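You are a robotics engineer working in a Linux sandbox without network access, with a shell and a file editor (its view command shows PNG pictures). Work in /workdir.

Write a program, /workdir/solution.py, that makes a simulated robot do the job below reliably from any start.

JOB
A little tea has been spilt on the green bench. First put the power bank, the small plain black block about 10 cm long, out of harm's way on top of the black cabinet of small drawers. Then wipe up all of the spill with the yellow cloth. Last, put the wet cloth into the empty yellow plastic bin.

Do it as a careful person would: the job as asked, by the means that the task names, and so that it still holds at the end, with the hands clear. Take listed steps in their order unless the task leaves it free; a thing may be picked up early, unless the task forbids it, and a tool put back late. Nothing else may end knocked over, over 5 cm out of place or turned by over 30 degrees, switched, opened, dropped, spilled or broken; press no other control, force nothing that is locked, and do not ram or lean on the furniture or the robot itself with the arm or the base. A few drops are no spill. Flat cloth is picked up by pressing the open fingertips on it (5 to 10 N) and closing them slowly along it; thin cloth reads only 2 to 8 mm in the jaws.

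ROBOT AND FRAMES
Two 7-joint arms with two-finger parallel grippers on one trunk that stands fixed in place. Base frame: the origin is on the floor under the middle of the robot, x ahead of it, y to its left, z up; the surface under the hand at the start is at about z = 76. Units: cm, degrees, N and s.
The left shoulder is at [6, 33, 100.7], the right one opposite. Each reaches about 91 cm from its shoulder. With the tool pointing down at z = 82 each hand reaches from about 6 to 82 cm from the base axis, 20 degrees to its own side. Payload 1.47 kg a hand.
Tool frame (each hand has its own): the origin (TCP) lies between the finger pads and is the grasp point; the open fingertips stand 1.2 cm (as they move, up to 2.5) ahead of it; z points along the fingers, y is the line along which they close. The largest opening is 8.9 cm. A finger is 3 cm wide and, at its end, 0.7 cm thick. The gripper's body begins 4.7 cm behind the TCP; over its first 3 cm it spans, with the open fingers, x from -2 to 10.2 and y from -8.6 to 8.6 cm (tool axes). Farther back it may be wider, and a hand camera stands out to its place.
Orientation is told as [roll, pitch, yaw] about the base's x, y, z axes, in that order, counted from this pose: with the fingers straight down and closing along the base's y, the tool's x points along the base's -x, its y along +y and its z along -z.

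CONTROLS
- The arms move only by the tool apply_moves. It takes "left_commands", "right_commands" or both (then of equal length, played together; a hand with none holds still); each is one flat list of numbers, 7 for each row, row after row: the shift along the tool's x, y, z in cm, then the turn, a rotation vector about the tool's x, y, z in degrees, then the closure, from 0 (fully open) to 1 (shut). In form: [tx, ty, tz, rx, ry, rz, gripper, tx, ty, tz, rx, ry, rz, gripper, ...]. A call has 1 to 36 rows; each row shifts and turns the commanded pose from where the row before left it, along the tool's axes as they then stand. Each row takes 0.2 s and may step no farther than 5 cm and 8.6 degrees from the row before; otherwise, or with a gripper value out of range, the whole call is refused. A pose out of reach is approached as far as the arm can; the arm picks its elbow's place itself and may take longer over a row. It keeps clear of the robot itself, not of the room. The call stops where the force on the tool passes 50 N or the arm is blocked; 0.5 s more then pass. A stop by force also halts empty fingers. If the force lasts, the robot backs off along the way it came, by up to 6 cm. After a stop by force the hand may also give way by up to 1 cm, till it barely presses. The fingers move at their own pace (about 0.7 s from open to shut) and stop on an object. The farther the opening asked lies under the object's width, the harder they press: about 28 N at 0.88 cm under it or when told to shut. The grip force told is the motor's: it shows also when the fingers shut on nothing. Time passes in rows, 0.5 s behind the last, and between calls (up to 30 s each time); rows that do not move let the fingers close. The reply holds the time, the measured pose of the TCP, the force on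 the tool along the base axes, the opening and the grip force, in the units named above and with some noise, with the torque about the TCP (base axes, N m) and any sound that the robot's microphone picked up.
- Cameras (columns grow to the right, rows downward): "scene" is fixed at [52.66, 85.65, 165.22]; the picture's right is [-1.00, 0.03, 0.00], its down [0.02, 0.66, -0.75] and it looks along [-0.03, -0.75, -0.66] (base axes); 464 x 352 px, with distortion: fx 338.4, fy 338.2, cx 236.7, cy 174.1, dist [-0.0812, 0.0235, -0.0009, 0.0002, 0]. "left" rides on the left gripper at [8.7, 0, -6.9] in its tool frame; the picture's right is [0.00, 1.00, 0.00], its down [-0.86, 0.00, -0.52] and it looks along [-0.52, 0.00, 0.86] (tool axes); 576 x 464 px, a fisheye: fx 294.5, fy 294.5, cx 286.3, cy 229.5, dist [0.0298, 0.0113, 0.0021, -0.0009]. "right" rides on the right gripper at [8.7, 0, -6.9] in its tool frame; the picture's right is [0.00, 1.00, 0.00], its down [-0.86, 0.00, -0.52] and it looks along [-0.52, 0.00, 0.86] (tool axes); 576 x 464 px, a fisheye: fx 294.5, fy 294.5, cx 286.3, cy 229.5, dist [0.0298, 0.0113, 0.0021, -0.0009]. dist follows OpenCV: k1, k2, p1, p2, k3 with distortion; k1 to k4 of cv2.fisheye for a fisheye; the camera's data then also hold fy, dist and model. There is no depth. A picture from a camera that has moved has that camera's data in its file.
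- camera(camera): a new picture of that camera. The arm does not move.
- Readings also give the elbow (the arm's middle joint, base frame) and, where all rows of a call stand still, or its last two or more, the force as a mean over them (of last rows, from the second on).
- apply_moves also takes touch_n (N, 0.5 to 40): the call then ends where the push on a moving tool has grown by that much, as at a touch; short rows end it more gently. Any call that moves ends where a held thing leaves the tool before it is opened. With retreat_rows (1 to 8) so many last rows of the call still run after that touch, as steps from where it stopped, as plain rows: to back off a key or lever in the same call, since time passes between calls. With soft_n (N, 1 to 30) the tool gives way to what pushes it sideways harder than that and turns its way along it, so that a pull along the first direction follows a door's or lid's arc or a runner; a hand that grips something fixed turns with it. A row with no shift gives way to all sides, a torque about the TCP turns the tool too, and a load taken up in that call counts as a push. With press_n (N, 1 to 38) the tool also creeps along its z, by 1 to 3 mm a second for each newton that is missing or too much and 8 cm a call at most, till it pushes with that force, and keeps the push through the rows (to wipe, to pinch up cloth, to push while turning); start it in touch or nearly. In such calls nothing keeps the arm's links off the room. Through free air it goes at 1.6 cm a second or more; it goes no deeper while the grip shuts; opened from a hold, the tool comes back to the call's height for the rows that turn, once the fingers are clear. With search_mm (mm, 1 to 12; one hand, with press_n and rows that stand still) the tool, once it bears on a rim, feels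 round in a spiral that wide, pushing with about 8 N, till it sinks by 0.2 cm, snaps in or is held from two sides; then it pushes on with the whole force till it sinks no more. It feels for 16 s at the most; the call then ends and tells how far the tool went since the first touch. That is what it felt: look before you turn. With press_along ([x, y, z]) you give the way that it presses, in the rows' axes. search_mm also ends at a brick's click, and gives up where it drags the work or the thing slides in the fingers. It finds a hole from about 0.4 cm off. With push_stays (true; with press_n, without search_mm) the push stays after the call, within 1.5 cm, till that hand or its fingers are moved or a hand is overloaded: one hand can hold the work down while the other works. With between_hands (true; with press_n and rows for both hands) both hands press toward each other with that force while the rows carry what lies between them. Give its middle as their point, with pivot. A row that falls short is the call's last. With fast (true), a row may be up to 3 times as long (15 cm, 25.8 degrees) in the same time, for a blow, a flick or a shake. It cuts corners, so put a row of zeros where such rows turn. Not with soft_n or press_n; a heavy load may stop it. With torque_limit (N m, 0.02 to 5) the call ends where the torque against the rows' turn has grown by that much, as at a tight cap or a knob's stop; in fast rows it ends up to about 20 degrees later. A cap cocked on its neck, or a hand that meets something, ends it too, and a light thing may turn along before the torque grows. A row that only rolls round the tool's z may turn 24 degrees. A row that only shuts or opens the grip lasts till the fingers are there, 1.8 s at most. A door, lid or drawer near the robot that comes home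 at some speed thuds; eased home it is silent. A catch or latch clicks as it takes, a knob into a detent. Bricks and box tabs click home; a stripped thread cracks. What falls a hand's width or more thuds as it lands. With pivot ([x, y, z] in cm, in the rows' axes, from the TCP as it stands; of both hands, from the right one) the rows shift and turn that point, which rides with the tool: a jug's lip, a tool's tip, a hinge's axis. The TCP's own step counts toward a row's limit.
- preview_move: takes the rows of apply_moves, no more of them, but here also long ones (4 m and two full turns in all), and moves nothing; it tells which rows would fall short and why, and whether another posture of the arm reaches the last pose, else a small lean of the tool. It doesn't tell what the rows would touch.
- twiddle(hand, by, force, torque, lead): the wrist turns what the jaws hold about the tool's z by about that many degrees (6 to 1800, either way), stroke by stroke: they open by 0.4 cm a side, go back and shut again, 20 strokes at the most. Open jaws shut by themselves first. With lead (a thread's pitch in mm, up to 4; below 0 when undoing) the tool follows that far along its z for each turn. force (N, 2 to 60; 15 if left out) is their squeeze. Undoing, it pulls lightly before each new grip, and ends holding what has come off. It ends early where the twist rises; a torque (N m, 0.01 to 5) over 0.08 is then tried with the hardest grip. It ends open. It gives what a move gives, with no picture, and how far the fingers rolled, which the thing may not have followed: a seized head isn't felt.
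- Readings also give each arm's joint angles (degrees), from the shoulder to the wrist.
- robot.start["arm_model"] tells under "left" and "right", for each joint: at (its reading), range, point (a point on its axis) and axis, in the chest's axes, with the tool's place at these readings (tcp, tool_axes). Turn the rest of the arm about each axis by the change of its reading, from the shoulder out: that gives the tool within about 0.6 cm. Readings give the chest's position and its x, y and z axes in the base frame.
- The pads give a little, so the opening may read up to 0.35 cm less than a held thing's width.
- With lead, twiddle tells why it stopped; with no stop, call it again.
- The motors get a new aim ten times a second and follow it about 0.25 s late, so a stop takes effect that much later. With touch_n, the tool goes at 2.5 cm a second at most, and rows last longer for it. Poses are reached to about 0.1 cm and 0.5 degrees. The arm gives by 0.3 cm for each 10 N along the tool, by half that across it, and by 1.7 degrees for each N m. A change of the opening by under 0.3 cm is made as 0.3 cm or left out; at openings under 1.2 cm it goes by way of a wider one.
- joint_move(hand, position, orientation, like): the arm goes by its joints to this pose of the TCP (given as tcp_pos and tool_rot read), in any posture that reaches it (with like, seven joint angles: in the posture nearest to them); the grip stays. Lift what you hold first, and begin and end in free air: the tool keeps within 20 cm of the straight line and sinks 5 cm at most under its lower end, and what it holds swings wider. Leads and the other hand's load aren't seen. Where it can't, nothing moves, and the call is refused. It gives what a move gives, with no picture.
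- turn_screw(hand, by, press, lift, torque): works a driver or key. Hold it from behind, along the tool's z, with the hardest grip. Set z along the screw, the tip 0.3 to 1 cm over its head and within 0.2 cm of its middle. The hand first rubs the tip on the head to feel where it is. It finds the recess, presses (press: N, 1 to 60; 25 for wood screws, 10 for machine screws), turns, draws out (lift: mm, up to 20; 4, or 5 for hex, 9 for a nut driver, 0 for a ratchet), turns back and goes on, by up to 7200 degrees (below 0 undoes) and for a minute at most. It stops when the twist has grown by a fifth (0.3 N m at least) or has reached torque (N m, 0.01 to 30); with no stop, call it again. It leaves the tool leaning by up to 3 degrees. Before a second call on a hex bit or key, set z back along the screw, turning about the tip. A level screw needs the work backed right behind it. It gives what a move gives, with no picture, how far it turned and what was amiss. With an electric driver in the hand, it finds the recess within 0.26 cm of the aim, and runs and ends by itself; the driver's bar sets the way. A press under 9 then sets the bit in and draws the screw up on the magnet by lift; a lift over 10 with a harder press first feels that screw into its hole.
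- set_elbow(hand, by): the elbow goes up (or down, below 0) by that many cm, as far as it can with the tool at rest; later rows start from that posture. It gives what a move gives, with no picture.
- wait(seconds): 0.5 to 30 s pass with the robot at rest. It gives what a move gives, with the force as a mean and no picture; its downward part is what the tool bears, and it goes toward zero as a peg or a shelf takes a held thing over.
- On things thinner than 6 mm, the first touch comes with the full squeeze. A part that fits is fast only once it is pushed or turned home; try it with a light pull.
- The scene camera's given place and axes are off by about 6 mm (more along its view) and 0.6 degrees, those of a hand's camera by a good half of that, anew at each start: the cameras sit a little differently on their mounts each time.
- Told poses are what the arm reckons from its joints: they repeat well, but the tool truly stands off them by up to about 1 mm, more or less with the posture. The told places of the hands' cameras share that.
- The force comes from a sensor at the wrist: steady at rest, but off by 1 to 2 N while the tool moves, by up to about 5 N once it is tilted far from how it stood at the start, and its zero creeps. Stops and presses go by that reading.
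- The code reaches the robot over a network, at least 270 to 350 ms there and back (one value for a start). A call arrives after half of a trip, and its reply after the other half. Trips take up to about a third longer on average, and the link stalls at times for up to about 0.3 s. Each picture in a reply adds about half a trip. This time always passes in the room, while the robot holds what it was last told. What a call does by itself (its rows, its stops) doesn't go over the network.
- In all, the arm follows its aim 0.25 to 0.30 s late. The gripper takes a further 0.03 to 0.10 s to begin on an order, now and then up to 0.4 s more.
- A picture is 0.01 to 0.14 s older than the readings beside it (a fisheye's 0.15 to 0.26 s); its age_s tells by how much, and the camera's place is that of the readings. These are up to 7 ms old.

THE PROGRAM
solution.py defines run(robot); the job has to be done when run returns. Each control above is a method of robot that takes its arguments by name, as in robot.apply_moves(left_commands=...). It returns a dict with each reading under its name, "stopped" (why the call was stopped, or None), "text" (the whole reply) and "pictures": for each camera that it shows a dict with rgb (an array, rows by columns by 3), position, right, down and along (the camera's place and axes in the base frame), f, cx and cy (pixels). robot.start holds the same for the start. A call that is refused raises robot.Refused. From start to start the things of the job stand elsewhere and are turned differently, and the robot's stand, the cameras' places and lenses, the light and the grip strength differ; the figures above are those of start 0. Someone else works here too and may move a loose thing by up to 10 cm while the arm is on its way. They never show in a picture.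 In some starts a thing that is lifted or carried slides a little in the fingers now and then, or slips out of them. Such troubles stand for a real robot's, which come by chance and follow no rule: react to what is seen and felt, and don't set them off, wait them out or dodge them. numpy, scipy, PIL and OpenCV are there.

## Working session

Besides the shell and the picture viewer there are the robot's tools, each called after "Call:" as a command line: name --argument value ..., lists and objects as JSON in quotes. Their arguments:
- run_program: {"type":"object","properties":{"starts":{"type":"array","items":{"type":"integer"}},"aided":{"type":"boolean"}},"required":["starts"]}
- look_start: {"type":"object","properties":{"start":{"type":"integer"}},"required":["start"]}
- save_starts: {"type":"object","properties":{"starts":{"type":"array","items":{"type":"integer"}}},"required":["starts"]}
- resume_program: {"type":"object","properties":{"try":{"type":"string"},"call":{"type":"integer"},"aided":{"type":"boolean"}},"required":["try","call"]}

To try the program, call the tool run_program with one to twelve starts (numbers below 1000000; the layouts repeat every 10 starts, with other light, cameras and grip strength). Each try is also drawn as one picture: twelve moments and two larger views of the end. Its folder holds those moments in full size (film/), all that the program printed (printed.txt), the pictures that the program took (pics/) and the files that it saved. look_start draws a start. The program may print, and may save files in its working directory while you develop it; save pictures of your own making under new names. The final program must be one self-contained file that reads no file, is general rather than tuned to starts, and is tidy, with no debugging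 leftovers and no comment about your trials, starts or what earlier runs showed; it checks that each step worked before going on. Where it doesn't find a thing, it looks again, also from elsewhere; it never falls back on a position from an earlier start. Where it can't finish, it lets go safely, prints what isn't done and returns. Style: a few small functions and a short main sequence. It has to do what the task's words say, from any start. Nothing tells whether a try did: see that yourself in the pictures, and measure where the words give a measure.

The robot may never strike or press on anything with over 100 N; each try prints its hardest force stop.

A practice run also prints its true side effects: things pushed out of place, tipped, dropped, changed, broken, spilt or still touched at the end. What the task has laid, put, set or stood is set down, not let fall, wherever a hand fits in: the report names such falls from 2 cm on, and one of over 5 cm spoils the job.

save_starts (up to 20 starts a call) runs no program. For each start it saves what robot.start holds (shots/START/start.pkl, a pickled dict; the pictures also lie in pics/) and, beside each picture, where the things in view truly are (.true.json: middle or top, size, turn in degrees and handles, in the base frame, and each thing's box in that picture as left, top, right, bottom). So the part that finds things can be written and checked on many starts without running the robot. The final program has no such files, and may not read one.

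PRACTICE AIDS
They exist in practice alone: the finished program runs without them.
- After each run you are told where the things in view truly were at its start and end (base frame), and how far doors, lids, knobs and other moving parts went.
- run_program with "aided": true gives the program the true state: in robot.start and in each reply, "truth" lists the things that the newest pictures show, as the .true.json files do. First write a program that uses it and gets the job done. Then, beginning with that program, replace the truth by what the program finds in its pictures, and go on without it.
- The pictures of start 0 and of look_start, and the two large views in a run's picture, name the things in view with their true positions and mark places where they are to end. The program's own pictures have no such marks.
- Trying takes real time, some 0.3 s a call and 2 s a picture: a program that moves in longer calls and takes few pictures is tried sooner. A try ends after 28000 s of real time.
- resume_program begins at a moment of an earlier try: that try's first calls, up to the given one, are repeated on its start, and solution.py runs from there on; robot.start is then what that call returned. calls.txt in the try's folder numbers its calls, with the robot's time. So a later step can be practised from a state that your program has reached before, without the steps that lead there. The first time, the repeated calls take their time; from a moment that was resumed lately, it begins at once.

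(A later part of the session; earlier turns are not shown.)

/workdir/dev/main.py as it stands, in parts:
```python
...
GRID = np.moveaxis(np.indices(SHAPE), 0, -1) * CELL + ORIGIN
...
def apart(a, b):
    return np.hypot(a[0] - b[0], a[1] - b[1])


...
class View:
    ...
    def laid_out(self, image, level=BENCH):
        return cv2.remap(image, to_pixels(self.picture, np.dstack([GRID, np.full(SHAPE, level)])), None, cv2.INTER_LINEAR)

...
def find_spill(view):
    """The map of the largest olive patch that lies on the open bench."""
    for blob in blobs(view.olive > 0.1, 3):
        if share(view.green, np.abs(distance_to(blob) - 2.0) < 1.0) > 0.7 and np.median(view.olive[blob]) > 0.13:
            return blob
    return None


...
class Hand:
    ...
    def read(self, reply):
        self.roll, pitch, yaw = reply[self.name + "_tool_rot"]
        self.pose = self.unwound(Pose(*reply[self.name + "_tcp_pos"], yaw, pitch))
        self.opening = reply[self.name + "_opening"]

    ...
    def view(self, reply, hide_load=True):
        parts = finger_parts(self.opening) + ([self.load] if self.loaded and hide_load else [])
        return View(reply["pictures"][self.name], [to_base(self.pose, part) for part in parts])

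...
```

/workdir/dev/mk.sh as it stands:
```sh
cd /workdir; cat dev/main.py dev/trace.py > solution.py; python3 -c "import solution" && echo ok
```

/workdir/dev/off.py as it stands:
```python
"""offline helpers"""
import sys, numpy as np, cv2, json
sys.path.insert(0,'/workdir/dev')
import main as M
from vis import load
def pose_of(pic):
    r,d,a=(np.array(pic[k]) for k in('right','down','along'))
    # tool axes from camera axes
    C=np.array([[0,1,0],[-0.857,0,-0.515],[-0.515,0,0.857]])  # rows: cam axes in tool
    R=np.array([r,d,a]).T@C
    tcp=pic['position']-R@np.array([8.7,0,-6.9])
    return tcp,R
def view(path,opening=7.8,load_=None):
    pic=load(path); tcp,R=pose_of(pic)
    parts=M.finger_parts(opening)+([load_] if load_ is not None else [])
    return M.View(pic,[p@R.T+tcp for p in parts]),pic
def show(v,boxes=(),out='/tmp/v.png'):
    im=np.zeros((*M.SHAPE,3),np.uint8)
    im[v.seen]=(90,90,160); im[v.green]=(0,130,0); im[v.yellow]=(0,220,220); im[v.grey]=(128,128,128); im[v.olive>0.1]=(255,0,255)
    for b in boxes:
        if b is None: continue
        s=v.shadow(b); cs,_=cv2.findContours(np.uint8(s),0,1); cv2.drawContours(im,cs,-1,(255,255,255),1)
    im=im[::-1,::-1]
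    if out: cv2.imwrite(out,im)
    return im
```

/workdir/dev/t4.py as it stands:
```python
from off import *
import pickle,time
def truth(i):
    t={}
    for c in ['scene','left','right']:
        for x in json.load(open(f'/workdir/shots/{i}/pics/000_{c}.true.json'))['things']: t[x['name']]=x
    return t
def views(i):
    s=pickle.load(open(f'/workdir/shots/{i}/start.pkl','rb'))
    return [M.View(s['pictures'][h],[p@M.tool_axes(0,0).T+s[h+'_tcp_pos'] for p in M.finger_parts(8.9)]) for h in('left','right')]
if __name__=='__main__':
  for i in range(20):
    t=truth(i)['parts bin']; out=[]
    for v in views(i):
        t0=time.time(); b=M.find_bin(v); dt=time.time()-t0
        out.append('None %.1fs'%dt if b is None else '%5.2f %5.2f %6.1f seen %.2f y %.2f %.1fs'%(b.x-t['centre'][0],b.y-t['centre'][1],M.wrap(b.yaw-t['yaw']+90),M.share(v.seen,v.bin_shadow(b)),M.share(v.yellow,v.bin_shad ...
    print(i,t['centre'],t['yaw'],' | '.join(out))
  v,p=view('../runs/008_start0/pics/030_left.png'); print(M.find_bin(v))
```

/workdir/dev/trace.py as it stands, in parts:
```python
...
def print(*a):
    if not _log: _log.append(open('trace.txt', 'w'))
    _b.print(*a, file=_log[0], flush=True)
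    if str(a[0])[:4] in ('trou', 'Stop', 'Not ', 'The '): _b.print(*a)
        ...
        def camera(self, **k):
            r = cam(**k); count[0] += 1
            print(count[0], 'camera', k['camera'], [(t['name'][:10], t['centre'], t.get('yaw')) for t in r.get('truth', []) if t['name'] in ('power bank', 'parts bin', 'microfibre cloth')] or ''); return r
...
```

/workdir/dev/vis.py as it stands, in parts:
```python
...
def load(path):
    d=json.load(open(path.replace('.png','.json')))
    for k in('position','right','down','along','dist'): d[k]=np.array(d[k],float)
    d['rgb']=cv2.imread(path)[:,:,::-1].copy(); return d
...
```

```bash
cd /workdir; sed -n 1,110p runs/019_start35/trace.txt | cut -c1-200
```

```text
1 t5 r n19  [31.97, -46.04, 120.03] [0.0, 0.1, -90.0] o 8.88 F [0.0, 0.1, -0.2] j [8, -32, -20, 104, -11, 105, -102]  
2 t13 l n36  [49.96, 18.0, 117.97] [-0.3, 34.9, 179.8] o 8.88 F [0.2, -0.5, -0.1] j [10, -26, 10, 120, -9, 53, 25]  
3 camera left 
   find_cabinet  -> Box(88.70 3.62 90.0 )
   fit_bin  -> None
   fit_bin  -> None
   find_bin  -> None
   find_bank  -> Box(43.58 31.31 187.9 )
   find_spill  -> map(23.80 cm2 at [39.7 19.5])
   fit_bin  -> Box(63.81 -10.17 185.1 )
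   find_bin  -> Box(63.81 -10.17 185.1 )
   find_bank  -> None
   find_cloth  -> Box(39.20 2.80 90.0 [12.8 12.4  0. ])
   fit_bin  -> Box(64.44 -10.47 185.1 )
   find_bin  -> Box(64.44 -10.47 185.1 )
   find_bank  -> Box(43.80 32.38 183.2 )
   find_cloth  -> None
   best ["reach the cabinet's top"] -> Pose(88.01 12.74 108.82 166.1 52.0)
4 t18 l n4  [49.96, 18.0, 117.97] [-0.3, 34.9, 179.8] o 7.8 F [0.4, -0.6, -0.2] j [10, -26, 10, 120, -9, 53, 25]  
5 t21 l n8  [54.01, 33.98, 117.88] [0.4, 35.1, -179.7] o 7.8 F [0.5, -0.5, -0.1] j [8, -24, -8, 120, -4, 49, 2]  
6 camera left 
   fit_bin  -> Box(64.31 -10.49 185.1 )
   find_bin  -> Box(64.31 -10.49 185.1 )
   find_bank  -> Box(43.69 32.07 5.5 )
   best ['take the power bank'] -> Pose(43.69 32.07 78.96 185.5 0.0)
7 t26 l n13  [43.7, 32.18, 87.04] [-0.1, 0.1, -174.5] o 7.8 F [0.0, -0.2, 0.0] j [7, -9, -6, 144, -1, 44, 8]  
8 camera left 
   find_bin  -> None
   find_bank  -> Box(43.90 32.05 185.5 )
   best ['take the power bank'] -> Pose(43.90 32.05 78.96 185.5 0.0)
9 t28 l n3  [43.91, 32.08, 86.92] [-0.1, 0.1, -174.5] o 7.8 F [-0.2, -0.3, 0.0] j [7, -9, -6, 144, -1, 44, 8]  
10 t30 l n4  [43.82, 31.97, 82.48] [-0.1, 0.1, -174.5] o 7.8 F [0.0, 0.1, 0.1] j [7, -2, -6, 146, 0, 36, 7]  
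11 t33 l n10 {'touch_n': 6} [43.93, 32.02, 78.98] [0.3, -0.2, -174.5] o 7.8 F [-0.1, -0.3, 0.0] j [7, 3, -6, 147, 1, 29, 5]  
12 camera left 
   find_bank  -> Box(43.44 32.02 186.3 )
13 t37 l n7  [43.89, 32.07, 79.03] [0.3, -0.1, -174.6] o 5.01 F [-1.7, 0.4, 4.3] j [7, 2, -6, 147, 1, 29, 5]  
14 t39 l n4  [43.9, 32.04, 79.03] [0.3, -0.2, -174.5] o 5.01 F [-2.9, -0.3, 3.7] j [7, 3, -6, 147, 1, 29, 5]  
   best ['lay the power bank down'] -> Pose(62.00 30.00 79.03 176.9 -0.2)
15 t41 l n6  [43.88, 32.07, 83.93] [0.1, -0.4, -174.6] o 5.01 F [-0.1, -0.1, -1.6] j [7, -4, -6, 145, 0, 39, 7]  
16 t44 l n9  [62.07, 30.0, 84.07] [-0.2, 0.1, 177.0] o 5.01 F [-0.3, -0.1, -1.7] j [6, 25, -4, 104, 2, 49, -1]  
17 t46 l n4  [61.98, 29.96, 80.55] [0.0, -0.4, 177.0] o 5.01 F [-0.1, 0.1, -1.6] j [6, 29, -3, 105, 2, 45, -1]  
18 t48 l n13 {'touch_n': 5} [61.91, 30.01, 79.03] [0.0, -0.5, 177.0] o 5.01 F [-0.1, 0.0, -1.4] j [6, 30, -3, 106, 2, 44, -1] the force on the tool changed by as much 
19 t51 l n7  [61.99, 30.0, 79.0] [0.0, -0.4, 177.0] o 7.8 F [-0.3, 0.0, -0.1] j [6, 30, -3, 105, 2, 43, -1]  
20 t53 l n4  [61.93, 29.99, 81.53] [0.0, -0.3, 177.0] o 7.8 F [-0.1, -0.2, 0.0] j [6, 27, -3, 105, 2, 47, -1]  
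21 t56 l n8 {'touch_n': 10} [61.96, 29.97, 86.98] [0.0, -0.4, 177.0] o 7.8 F [-0.3, 0.1, 0.0] j [6, 23, -4, 102, 1, 54, -1]  
22 t58 l n4  [61.96, 29.98, 86.97] [0.0, -0.4, 177.0] o 7.8 F [-0.1, -0.1, 0.0] j [6, 23, -4, 102, 1, 54, -1]  
23 t62 l n13  [53.94, 34.08, 118.03] [0.1, 34.9, -179.7] o 7.8 F [0.3, -0.3, -0.2] j [4, -24, -4, 119, -2, 49, 0]  
24 camera left 
   fit_bin  -> Box(64.28 -10.40 184.8 )
   find_bin  -> Box(64.28 -10.40 184.8 )
   find_bank  -> Box(61.85 30.32 0.0 )
   best ['take the power bank'] -> Pose(61.34 30.32 78.82 180.0 52.0)
25 t65 l n5  [57.93, 30.42, 113.49] [-0.2, 35.3, 176.8] o 7.8 F [0.6, -0.2, -0.3] j [6, -17, -3, 121, -1, 40, 0]  
26 t66 l J [57.93, 30.44, 113.5] [0.1, 35.2, 177.1] o 7.8 F [0.7, -0.6, -0.7] j [2, -17, 0, 121, 0, 40, 0]  
27 t69 l J [61.3, 30.3, 86.82] [-0.1, 52.1, 179.7] o 7.8 F [0.7, -0.2, -0.4] j [14, 18, -11, 145, 1, -35, 3]  
28 camera left 
   find_bin  -> None
   find_bank  -> Box(61.47 30.21 178.4 )
   best ['take the power bank'] -> Pose(60.96 30.23 78.82 178.4 52.0)
29 t71 l n3  [61.01, 30.27, 86.86] [-0.1, 52.0, 178.7] o 7.8 F [0.8, -0.4, -0.4] j [13, 18, -10, 145, 0, -36, 4]  
30 t73 l n4  [61.0, 30.21, 82.28] [-0.1, 52.1, 178.2] o 7.8 F [0.7, -0.2, -0.2] j [12, 28, -9, 143, -1, -43, 5]  
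31 t76 l n9 {'touch_n': 6} [60.93, 30.17, 78.83] [0.6, 51.8, 178.7] o 7.8 F [0.7, -0.2, -0.3] j [11, 35, -8, 141, -2, -48, 7]  
32 camera left 
   find_bank  -> Box(61.53 30.24 176.1 )
33 t80 l n7  [60.97, 30.21, 78.85] [0.5, 51.8, 178.6] o 5.01 F [-0.4, -0.3, -0.2] j [11, 35, -8, 141, -2, -48, 6]  
34 t81 l n4  [60.97, 30.21, 78.85] [0.5, 51.8, 178.6] o 5.01 F [0.3, -0.1, -0.7] j [11, 35, -8, 141, -2, -48, 6]  
35 t83 l n6  [60.9, 30.2, 83.82] [-0.6, 51.7, 178.3] o 5.01 F [0.6, 0.0, -2.0] j [13, 24, -9, 144, 0, -40, 4]  
36 t86 l J [57.94, 30.34, 113.53] [0.2, 35.2, 177.3] o 5.01 F [0.2, -0.2, -1.9] j [5, -17, -2, 121, -1, 40, 1]  
37 t89 l n14  [80.26, 17.28, 112.66] [0.0, 47.4, 168.8] o 0.0 F [0.3, -0.2, 0.4] j [10, 25, 2, 78, -3, 28, 3] the held thing left the tool; the comman ['heard: thud']
trouble: the left hand has lost its load
38 t90 l n4 {'touch_n': 10} [80.26, 17.3, 113.67] [0.0, 47.4, 168.9] o 0.0 F [0.3, -0.4, -0.5] j [10, 25, 2, 76, -3, 29, 2]  
   best ["reach the cabinet's top"] -> Pose(88.01 12.74 108.82 166.1 52.0)
39 t92 l n5  [85.1, 13.49, 113.26] [-0.3, 51.8, 165.8] o 0.0 F [0.5, -0.1, -0.3] j [11, 38, 3, 60, -3, 29, 1]  
40 camera left 
   outline_on_top  -> 0.37431076
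   best ["reach the cabinet's top"] -> Pose(88.01 12.74 108.82 166.1 52.0)
41 t96 l n4  [85.1, 13.49, 113.26] [-0.3, 51.8, 165.8] o 7.8 F [0.4, 0.1, -0.2] j [11, 38, 3, 60, -3, 29, 1]  
42 t100 l n15  [53.99, 33.98, 117.86] [0.2, 35.1, -179.8] o 7.8 F [0.2, -0.4, -0.2] j [3, -24, -3, 120, -1, 48, 0]  
43 camera left 
   fit_bin  -> Box(64.38 -10.55 184.8 )
   find_bin  -> Box(64.38 -10.55 184.8 )
   find_bank  -> Box(70.69 27.92 70.3 )
   best ['take the power bank'] -> Pose(70.80 28.23 79.41 70.3 30.0)
44 t107 l n23  [70.82, 28.24, 87.47] [0.0, 30.2, 70.4] o 7.8 F [-0.7, 0.5, 0.5] j [0, 55, -13, 51, 37, 90, -123]  
45 camera left 
   find_bin  -> None
   find_bank  -> Box(70.69 27.52 69.5 )
   best ['take the power bank'] -> Pose(71.16 28.76 79.41 69.5 30.0)
46 t109 l n3  [71.12, 28.73, 87.37] [-0.1, 29.7, 69.3] o 7.8 F [-0.5, 0.5, 0.4] j [0, 57, -13, 48, 37, 91, -124]  
47 t111 l n4  [71.13, 28.75, 82.9] [-0.1, 30.2, 69.2] o 7.8 F [-0.5, 0.4, 0.3] j [0, 59, -12, 51, 37, 87, -126]  
48 t114 l n9 {'touch_n': 6} [71.23, 28.8, 79.45] [0.0, 30.2, 69.8] o 7.8 F [-0.4, 0.2, 0.4] j [1, 62, -15, 52, 40, 84, -128]  
49 camera left 
   find_bank  -> Box(70.73 27.74 69.5 )
50 t117 l n7  [71.23, 28.74, 79.51] [0.2, 30.1, 69.9] o 5.01 F [-0.3, 0.8, 0.1] j [1, 62, -15, 51, 40, 84, -128]  
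51 t119 l n4  [71.23, 28.75, 79.51] [0.2, 30.1, 69.9] o 5.01 F [0.1, 0.3, 0.2] j [1, 62, -15, 51, 40, 84, -128]  
   best ['lay the power bank down'] -> Pose(66.66 28.11 79.51 175.4 30.1)
52 t122 l n6  [71.2, 28.79, 84.44] [0.2, 30.1, 69.9] o 5.01 F [-0.8, 0.4, -1.5] j [0, 59, -14, 49, 38, 89, -125]  
53 t127 l n22  [66.7, 28.13, 84.47] [-0.1, 30.3, 175.1] o 5.01 F [0.3, -0.6, -2.0] j [42, 28, -35, 118, 56, 13, -43]  
54 t129 l n4  [66.58, 28.06, 80.95] [-0.1, 30.3, 175.6] o 5.01 F [0.3, -0.4, -1.8] j [36, 32, -27, 116, 64, 9, -49]  
55 t131 l n12 {'touch_n': 5} [66.68, 28.17, 79.5] [0.0, 30.3, 175.7] o 5.01 F [0.3, 0.0, -0.9] j [33, 33, -24, 115, 67, 7, -53] the force on the tool changed by as much 
56 t134 l n7  [66.7, 28.1, 79.5] [-0.1, 30.2, 175.2] o 7.8 F [0.3, -0.4, -0.2] j [33, 33, -24, 115, 67, 7, -53]  
57 t136 l n4  [66.68, 28.14, 82.0] [-0.1, 30.1, 175.2] o 7.8 F [0.3, -0.4, -0.5] j [37, 31, -29, 117, 61, 10, -47]  
58 t139 l n8 {'touch_n': 10} [66.65, 28.12, 86.99] [0.4, 30.0, 175.5] o 7.8 F [0.3, -0.4, -0.5] j [44, 25, -38, 118, 49, 15, -36]  
59 t141 l n4  [66.65, 28.12, 86.98] [0.4, 30.0, 175.5] o 7.8 F [0.2, -0.4, -0.4] j [44, 25, -38, 118, 49, 15, -36]  
60 t145 l n14  [53.92, 33.92, 118.01] [-0.1, 35.2, -179.9] o 7.8 F [0.3, -0.4, -0.4] j [54, -35, -39, 118, -35, 57, 24]  
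61 camera left 
   fit_bin  -> Box(64.34 -10.51 184.5 )
   find_bin  -> Box(64.34 -10.51 184.5 )
   find_bank  -> Box(68.42 28.28 176.1 )
   best ['take the power bank'] -> Pose(67.91 28.32 78.82 176.1 52.0)
```

View /workdir/runs/019_start35/film.png

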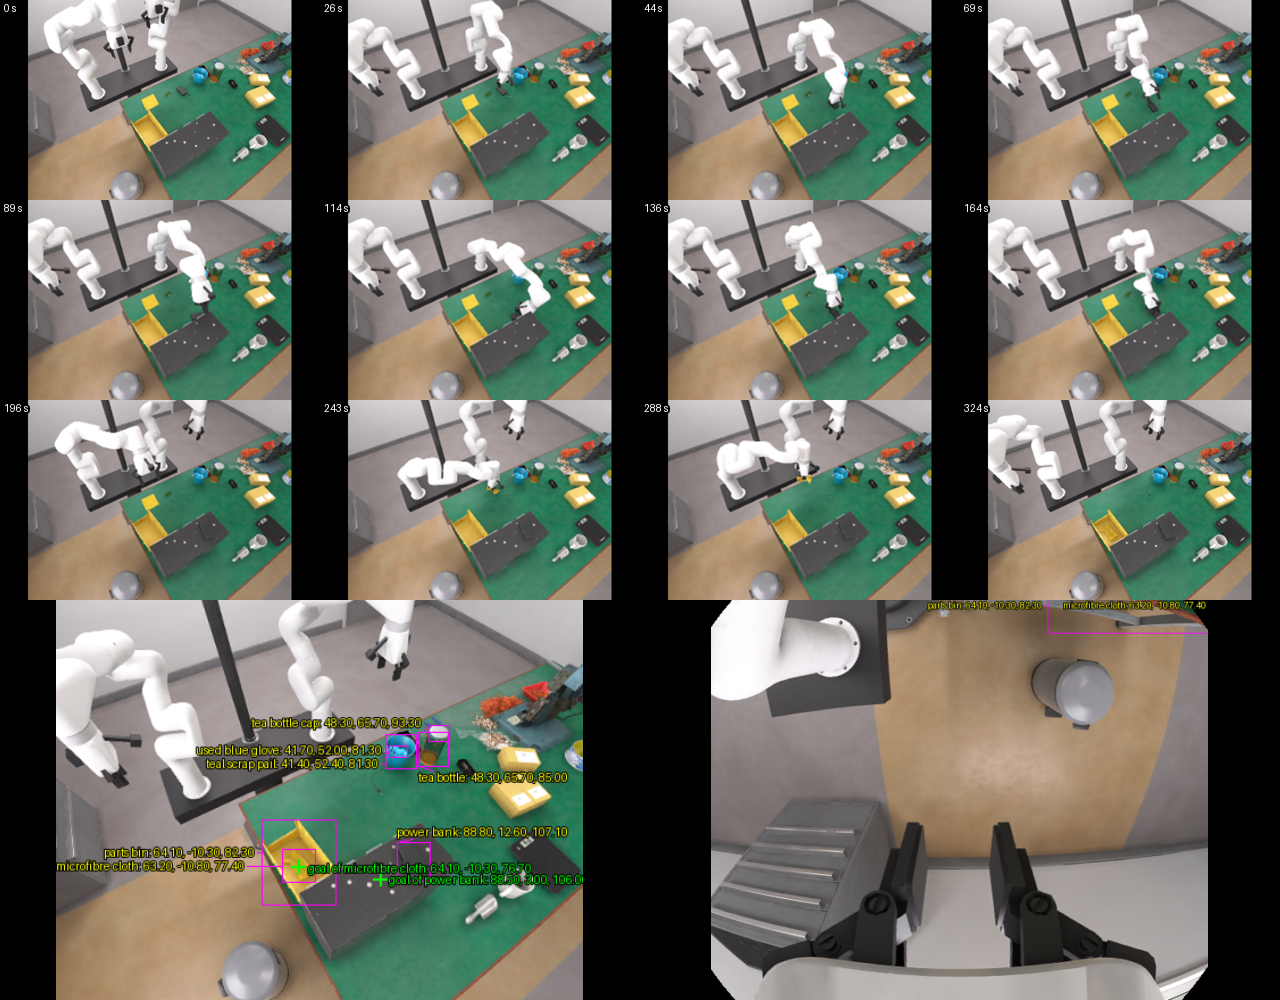

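```bash
cd /workdir; ls runs/019_start35/pics/*.png | tr '\n' ' '; P=runs/019_start35/pics; python3 - <<'E'
import cv2,glob,numpy as np
fs=sorted(glob.glob('/workdir/runs/019_start35/pics/*_left.png'))
print(fs)
ims=[cv2.imread(f) for f in fs]
sel=[3,6,10,13]
out=[]
for i in sel:
    im=ims[i][90:400,130:450]; im=np.uint8(255*(im/255.)**0.6); im=cv2.resize(im,None,fx=1.7,fy=1.7,interpolation=cv2.INTER_CUBIC); cv2.putText(im,fs[i][-12:],(5,20),0,0.6,(0,0,255),2); out.append(im)
cv2.imwrite('/tmp/m.png',np.vstack([np.hstack(out[:2]),np.hstack(out[2:])]))
E
```

```text
runs/019_start35/pics/000_left.png runs/019_start35/pics/000_right.png runs/019_start35/pics/000_scene.png runs/019_start35/pics/004_left.png runs/019_start35/pics/008_left.png runs/019_start35/pics/011_left.png runs/019_start35/pics/016_left.png runs/019_start35/pics/033_left.png runs/019_start35/pics/038_left.png runs/019_start35/pics/043_left.png runs/019_start35/pics/053_left.png runs/019_start35/pics/057_left.png runs/019_start35/pics/060_left.png runs/019_start35/pics/065_left.png runs/019_start35/pics/081_left.png runs/019_start35/pics/086_left.png runs/019_start35/pics/090_left.png runs/019_start35/pics/103_left.png runs/019_start35/pics/108_right.png runs/019_start35/pics/110_right.png runs/019_start35/pics/147_right.png runs/019_start35/pics/149_right.png runs/019_start35/pics/151_right.png runs/019_start35/pics/159_right.png ['/workdir/runs/019_start35/pics/000_left.png', '/workdir/runs/019_start35/pics/004_left.png', '/workdir/runs/019_start35/pics/008_left.png', '/workdir/runs/019_start35/pics/011_left.png', '/workdir/runs/019_start35/pics/016_left.png', '/workdir/runs/019_start35/pics/033_left.png', '/workdir/runs/019_start35/pics/038_left.png', '/workdir/runs/019_start35/pics/043_left.png', '/workdir/runs/019_start35/pics/053_left.png',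 '/workdir/runs/019_start35/pics/057_left.png', '/workdir/runs/019_start35/pics/060_left.png', '/workdir/runs/019_start35/pics/065_left.png', '/workdir/runs/019_start35/pics/081_left.png', '/workdir/runs/019_start35/pics/086_left.png', '/workdir/runs/019_start35/pics/090_left.png', '/workdir/runs/019_start35/pics/103_left.png']
```

View /tmp/m.png

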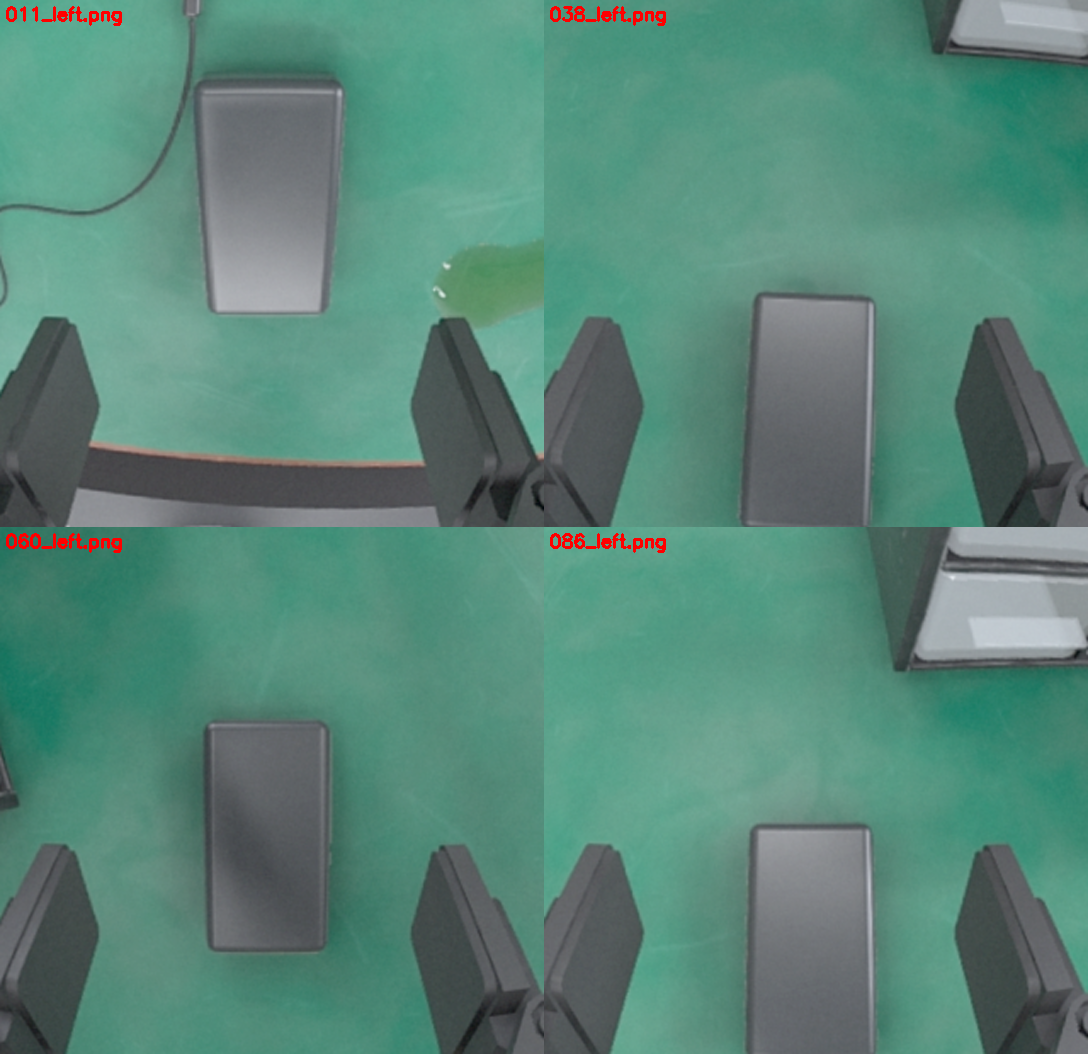

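```bash
cd /workdir; sed -n 40,48p runs/019_start35/calls.txt; cat > solution.py <<'E'
def run(robot):
    r = robot.camera(camera="left")
    print([t for t in r["truth"] if t["name"] == "power bank"])
E
```

```text
40 92.9 s camera
41 95.7 s apply_moves
42 99.6 s apply_moves
43 100.0 s camera
44 106.7 s apply_moves
45 107.0 s camera
46 108.9 s apply_moves
47 110.7 s apply_moves
48 113.6 s apply_moves
```

Call:
resume_program --try "019_start35" --call 44 --aided true

```text
start 35: the program ran to its end; ended at 107 s after 1 calls; force stops 0; side effects: power bank tipped; picture: runs/020_start35/film.png
truly, at the start (base frame, cm): power bank middle [43.7, 31.8, 77.1], turned 5.0 degrees; parts cabinet top top [88.5, 3.0, 106.0], turned -90.0 degrees; microfibre cloth middle [39.4, 2.7, 76.3], its own corners [[33.5, 9.0, 76.5], [33.4, -2.6, 76.5], [44.9, -3.5, 76.3], [45.1, 8.2, 76.3]], 100% lying open; parts bin middle [64.1, -10.3, 82.2], turned -85.0 degrees
truly, at the end (base frame, cm): 
truly, parts that move: top left parts cabinet drawer slides from 0 (shut) to 125 (open) mm: 0 at the start, 0 to 0 on the way, 0 at the end; top second parts cabinet drawer slides from 0 (shut) to 125 (open) mm: 0 at the start, 0 to 0 on the way, 0 at the end; second left parts cabinet drawer slides from 0 (shut) to 125 (open) mm: 0 at the start, 0 to 0 on the way, 0 at the end; third left parts cabinet drawer slides from 0 (shut) to 125 (open) mm: 0 at the start, 0 to 0 on the way, 0 at the end; bottom left parts cabinet drawer slides from 0 (shut) to 125 (open) mm: 0 at the start, 0 to 0 on the way, 0 at the end; third second parts cabinet drawer slides from 0 (shut) to 125 (open) mm: 0 at the start, 0 to 0 on the way, 0 at the end; bottom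 second parts cabinet drawer slides from 0 (shut) to 125 (open) mm: 0 at the start, 0 to 0 on the way, 0 at the end; second second parts cabinet drawer slides from 0 (shut) to 125 (open) mm: 0 at the start, 0 to 0 on the way, 0 at the end
[]
```

```bash
cd /workdir; sh dev/mk.sh
```

```text
ok
```

```bash
cd /workdir/dev; cat > t12.py <<'E'
"""montage of the wiped place: before (start picture) and after (inspection pictures)"""
from t4 import *
import glob,sys,re
rows=[]
for d in sys.argv[1:]:
    tr=open(d+'/trace.txt').read() if glob.glob(d+'/trace.txt') else ''
    v0,p0=view(d+'/pics/000_left.png',8.9); s=M.find_spill(v0)
    if s is None: v0,p0=view(sorted(glob.glob(d+'/pics/*_left.png'))[1],8.9); s=M.find_spill(v0)
    c=M.GRID[s].mean(0); k=np.int32((c-M.ORIGIN)/M.CELL)
    fs=[f for f in sorted(glob.glob(d+'/pics/*_[lr][ei]*.png')) if abs(pose_of(load(f))[0][2]-99)<0.6 and M.apart(pose_of(load(f))[0],c)<17]
    def crop(v,p):
        im=v.laid_out(p['rgb'])[k[0]-60:k[0]+60,k[1]-60:k[1]+60][::-1,::-1,::-1]
        return cv2.resize(np.uint8(np.clip(im*1.5,0,255)),None,fx=1.6,fy=1.6,interpolation=cv2.INTER_CUBIC)
    ims=[crop(v0,p0)]+[crop(*view(f,0.5,M.HELD_CLOTH)) for f in fs[-2:]]
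    ims+=[ims[0]*0]*(3-len(ims)); im=np.hstack(ims); cv2.putText(im,d.split('/')[-1],(3,14),0,0.5,(255,255,255),1); rows.append(im)
if len(rows)%2: rows.append(rows[0]*0)
cv2.imwrite('/tmp/m.png',np.vstack([np.hstack(rows[i:i+2]) for i in range(0,len(rows),2)]))
E
python3 t12.py ../runs/019_start*; grep -h "spill_is_gone\|folds_in\|outline_on" ../runs/019_start*/trace.txt | tr '\n' ' '
```

```text
   outline_on_top  -> 0.9968925    spill_is_gone  -> True    folds_in_bin  -> 11.840000000000002    outline_on_top  -> 1.0    spill_is_gone  -> True    folds_in_bin  -> 25.760000000000005    outline_on_top  -> 0.37431076    outline_on_top  -> 0.93294054    spill_is_gone  -> True    folds_in_bin  -> 13.040000000000003    outline_on_top  -> 0.9881838    spill_is_gone  -> True    folds_in_bin  -> 10.840000000000002    outline_on_top  -> 0.99878556    spill_is_gone  -> True    folds_in_bin  -> 9.520000000000001 
```

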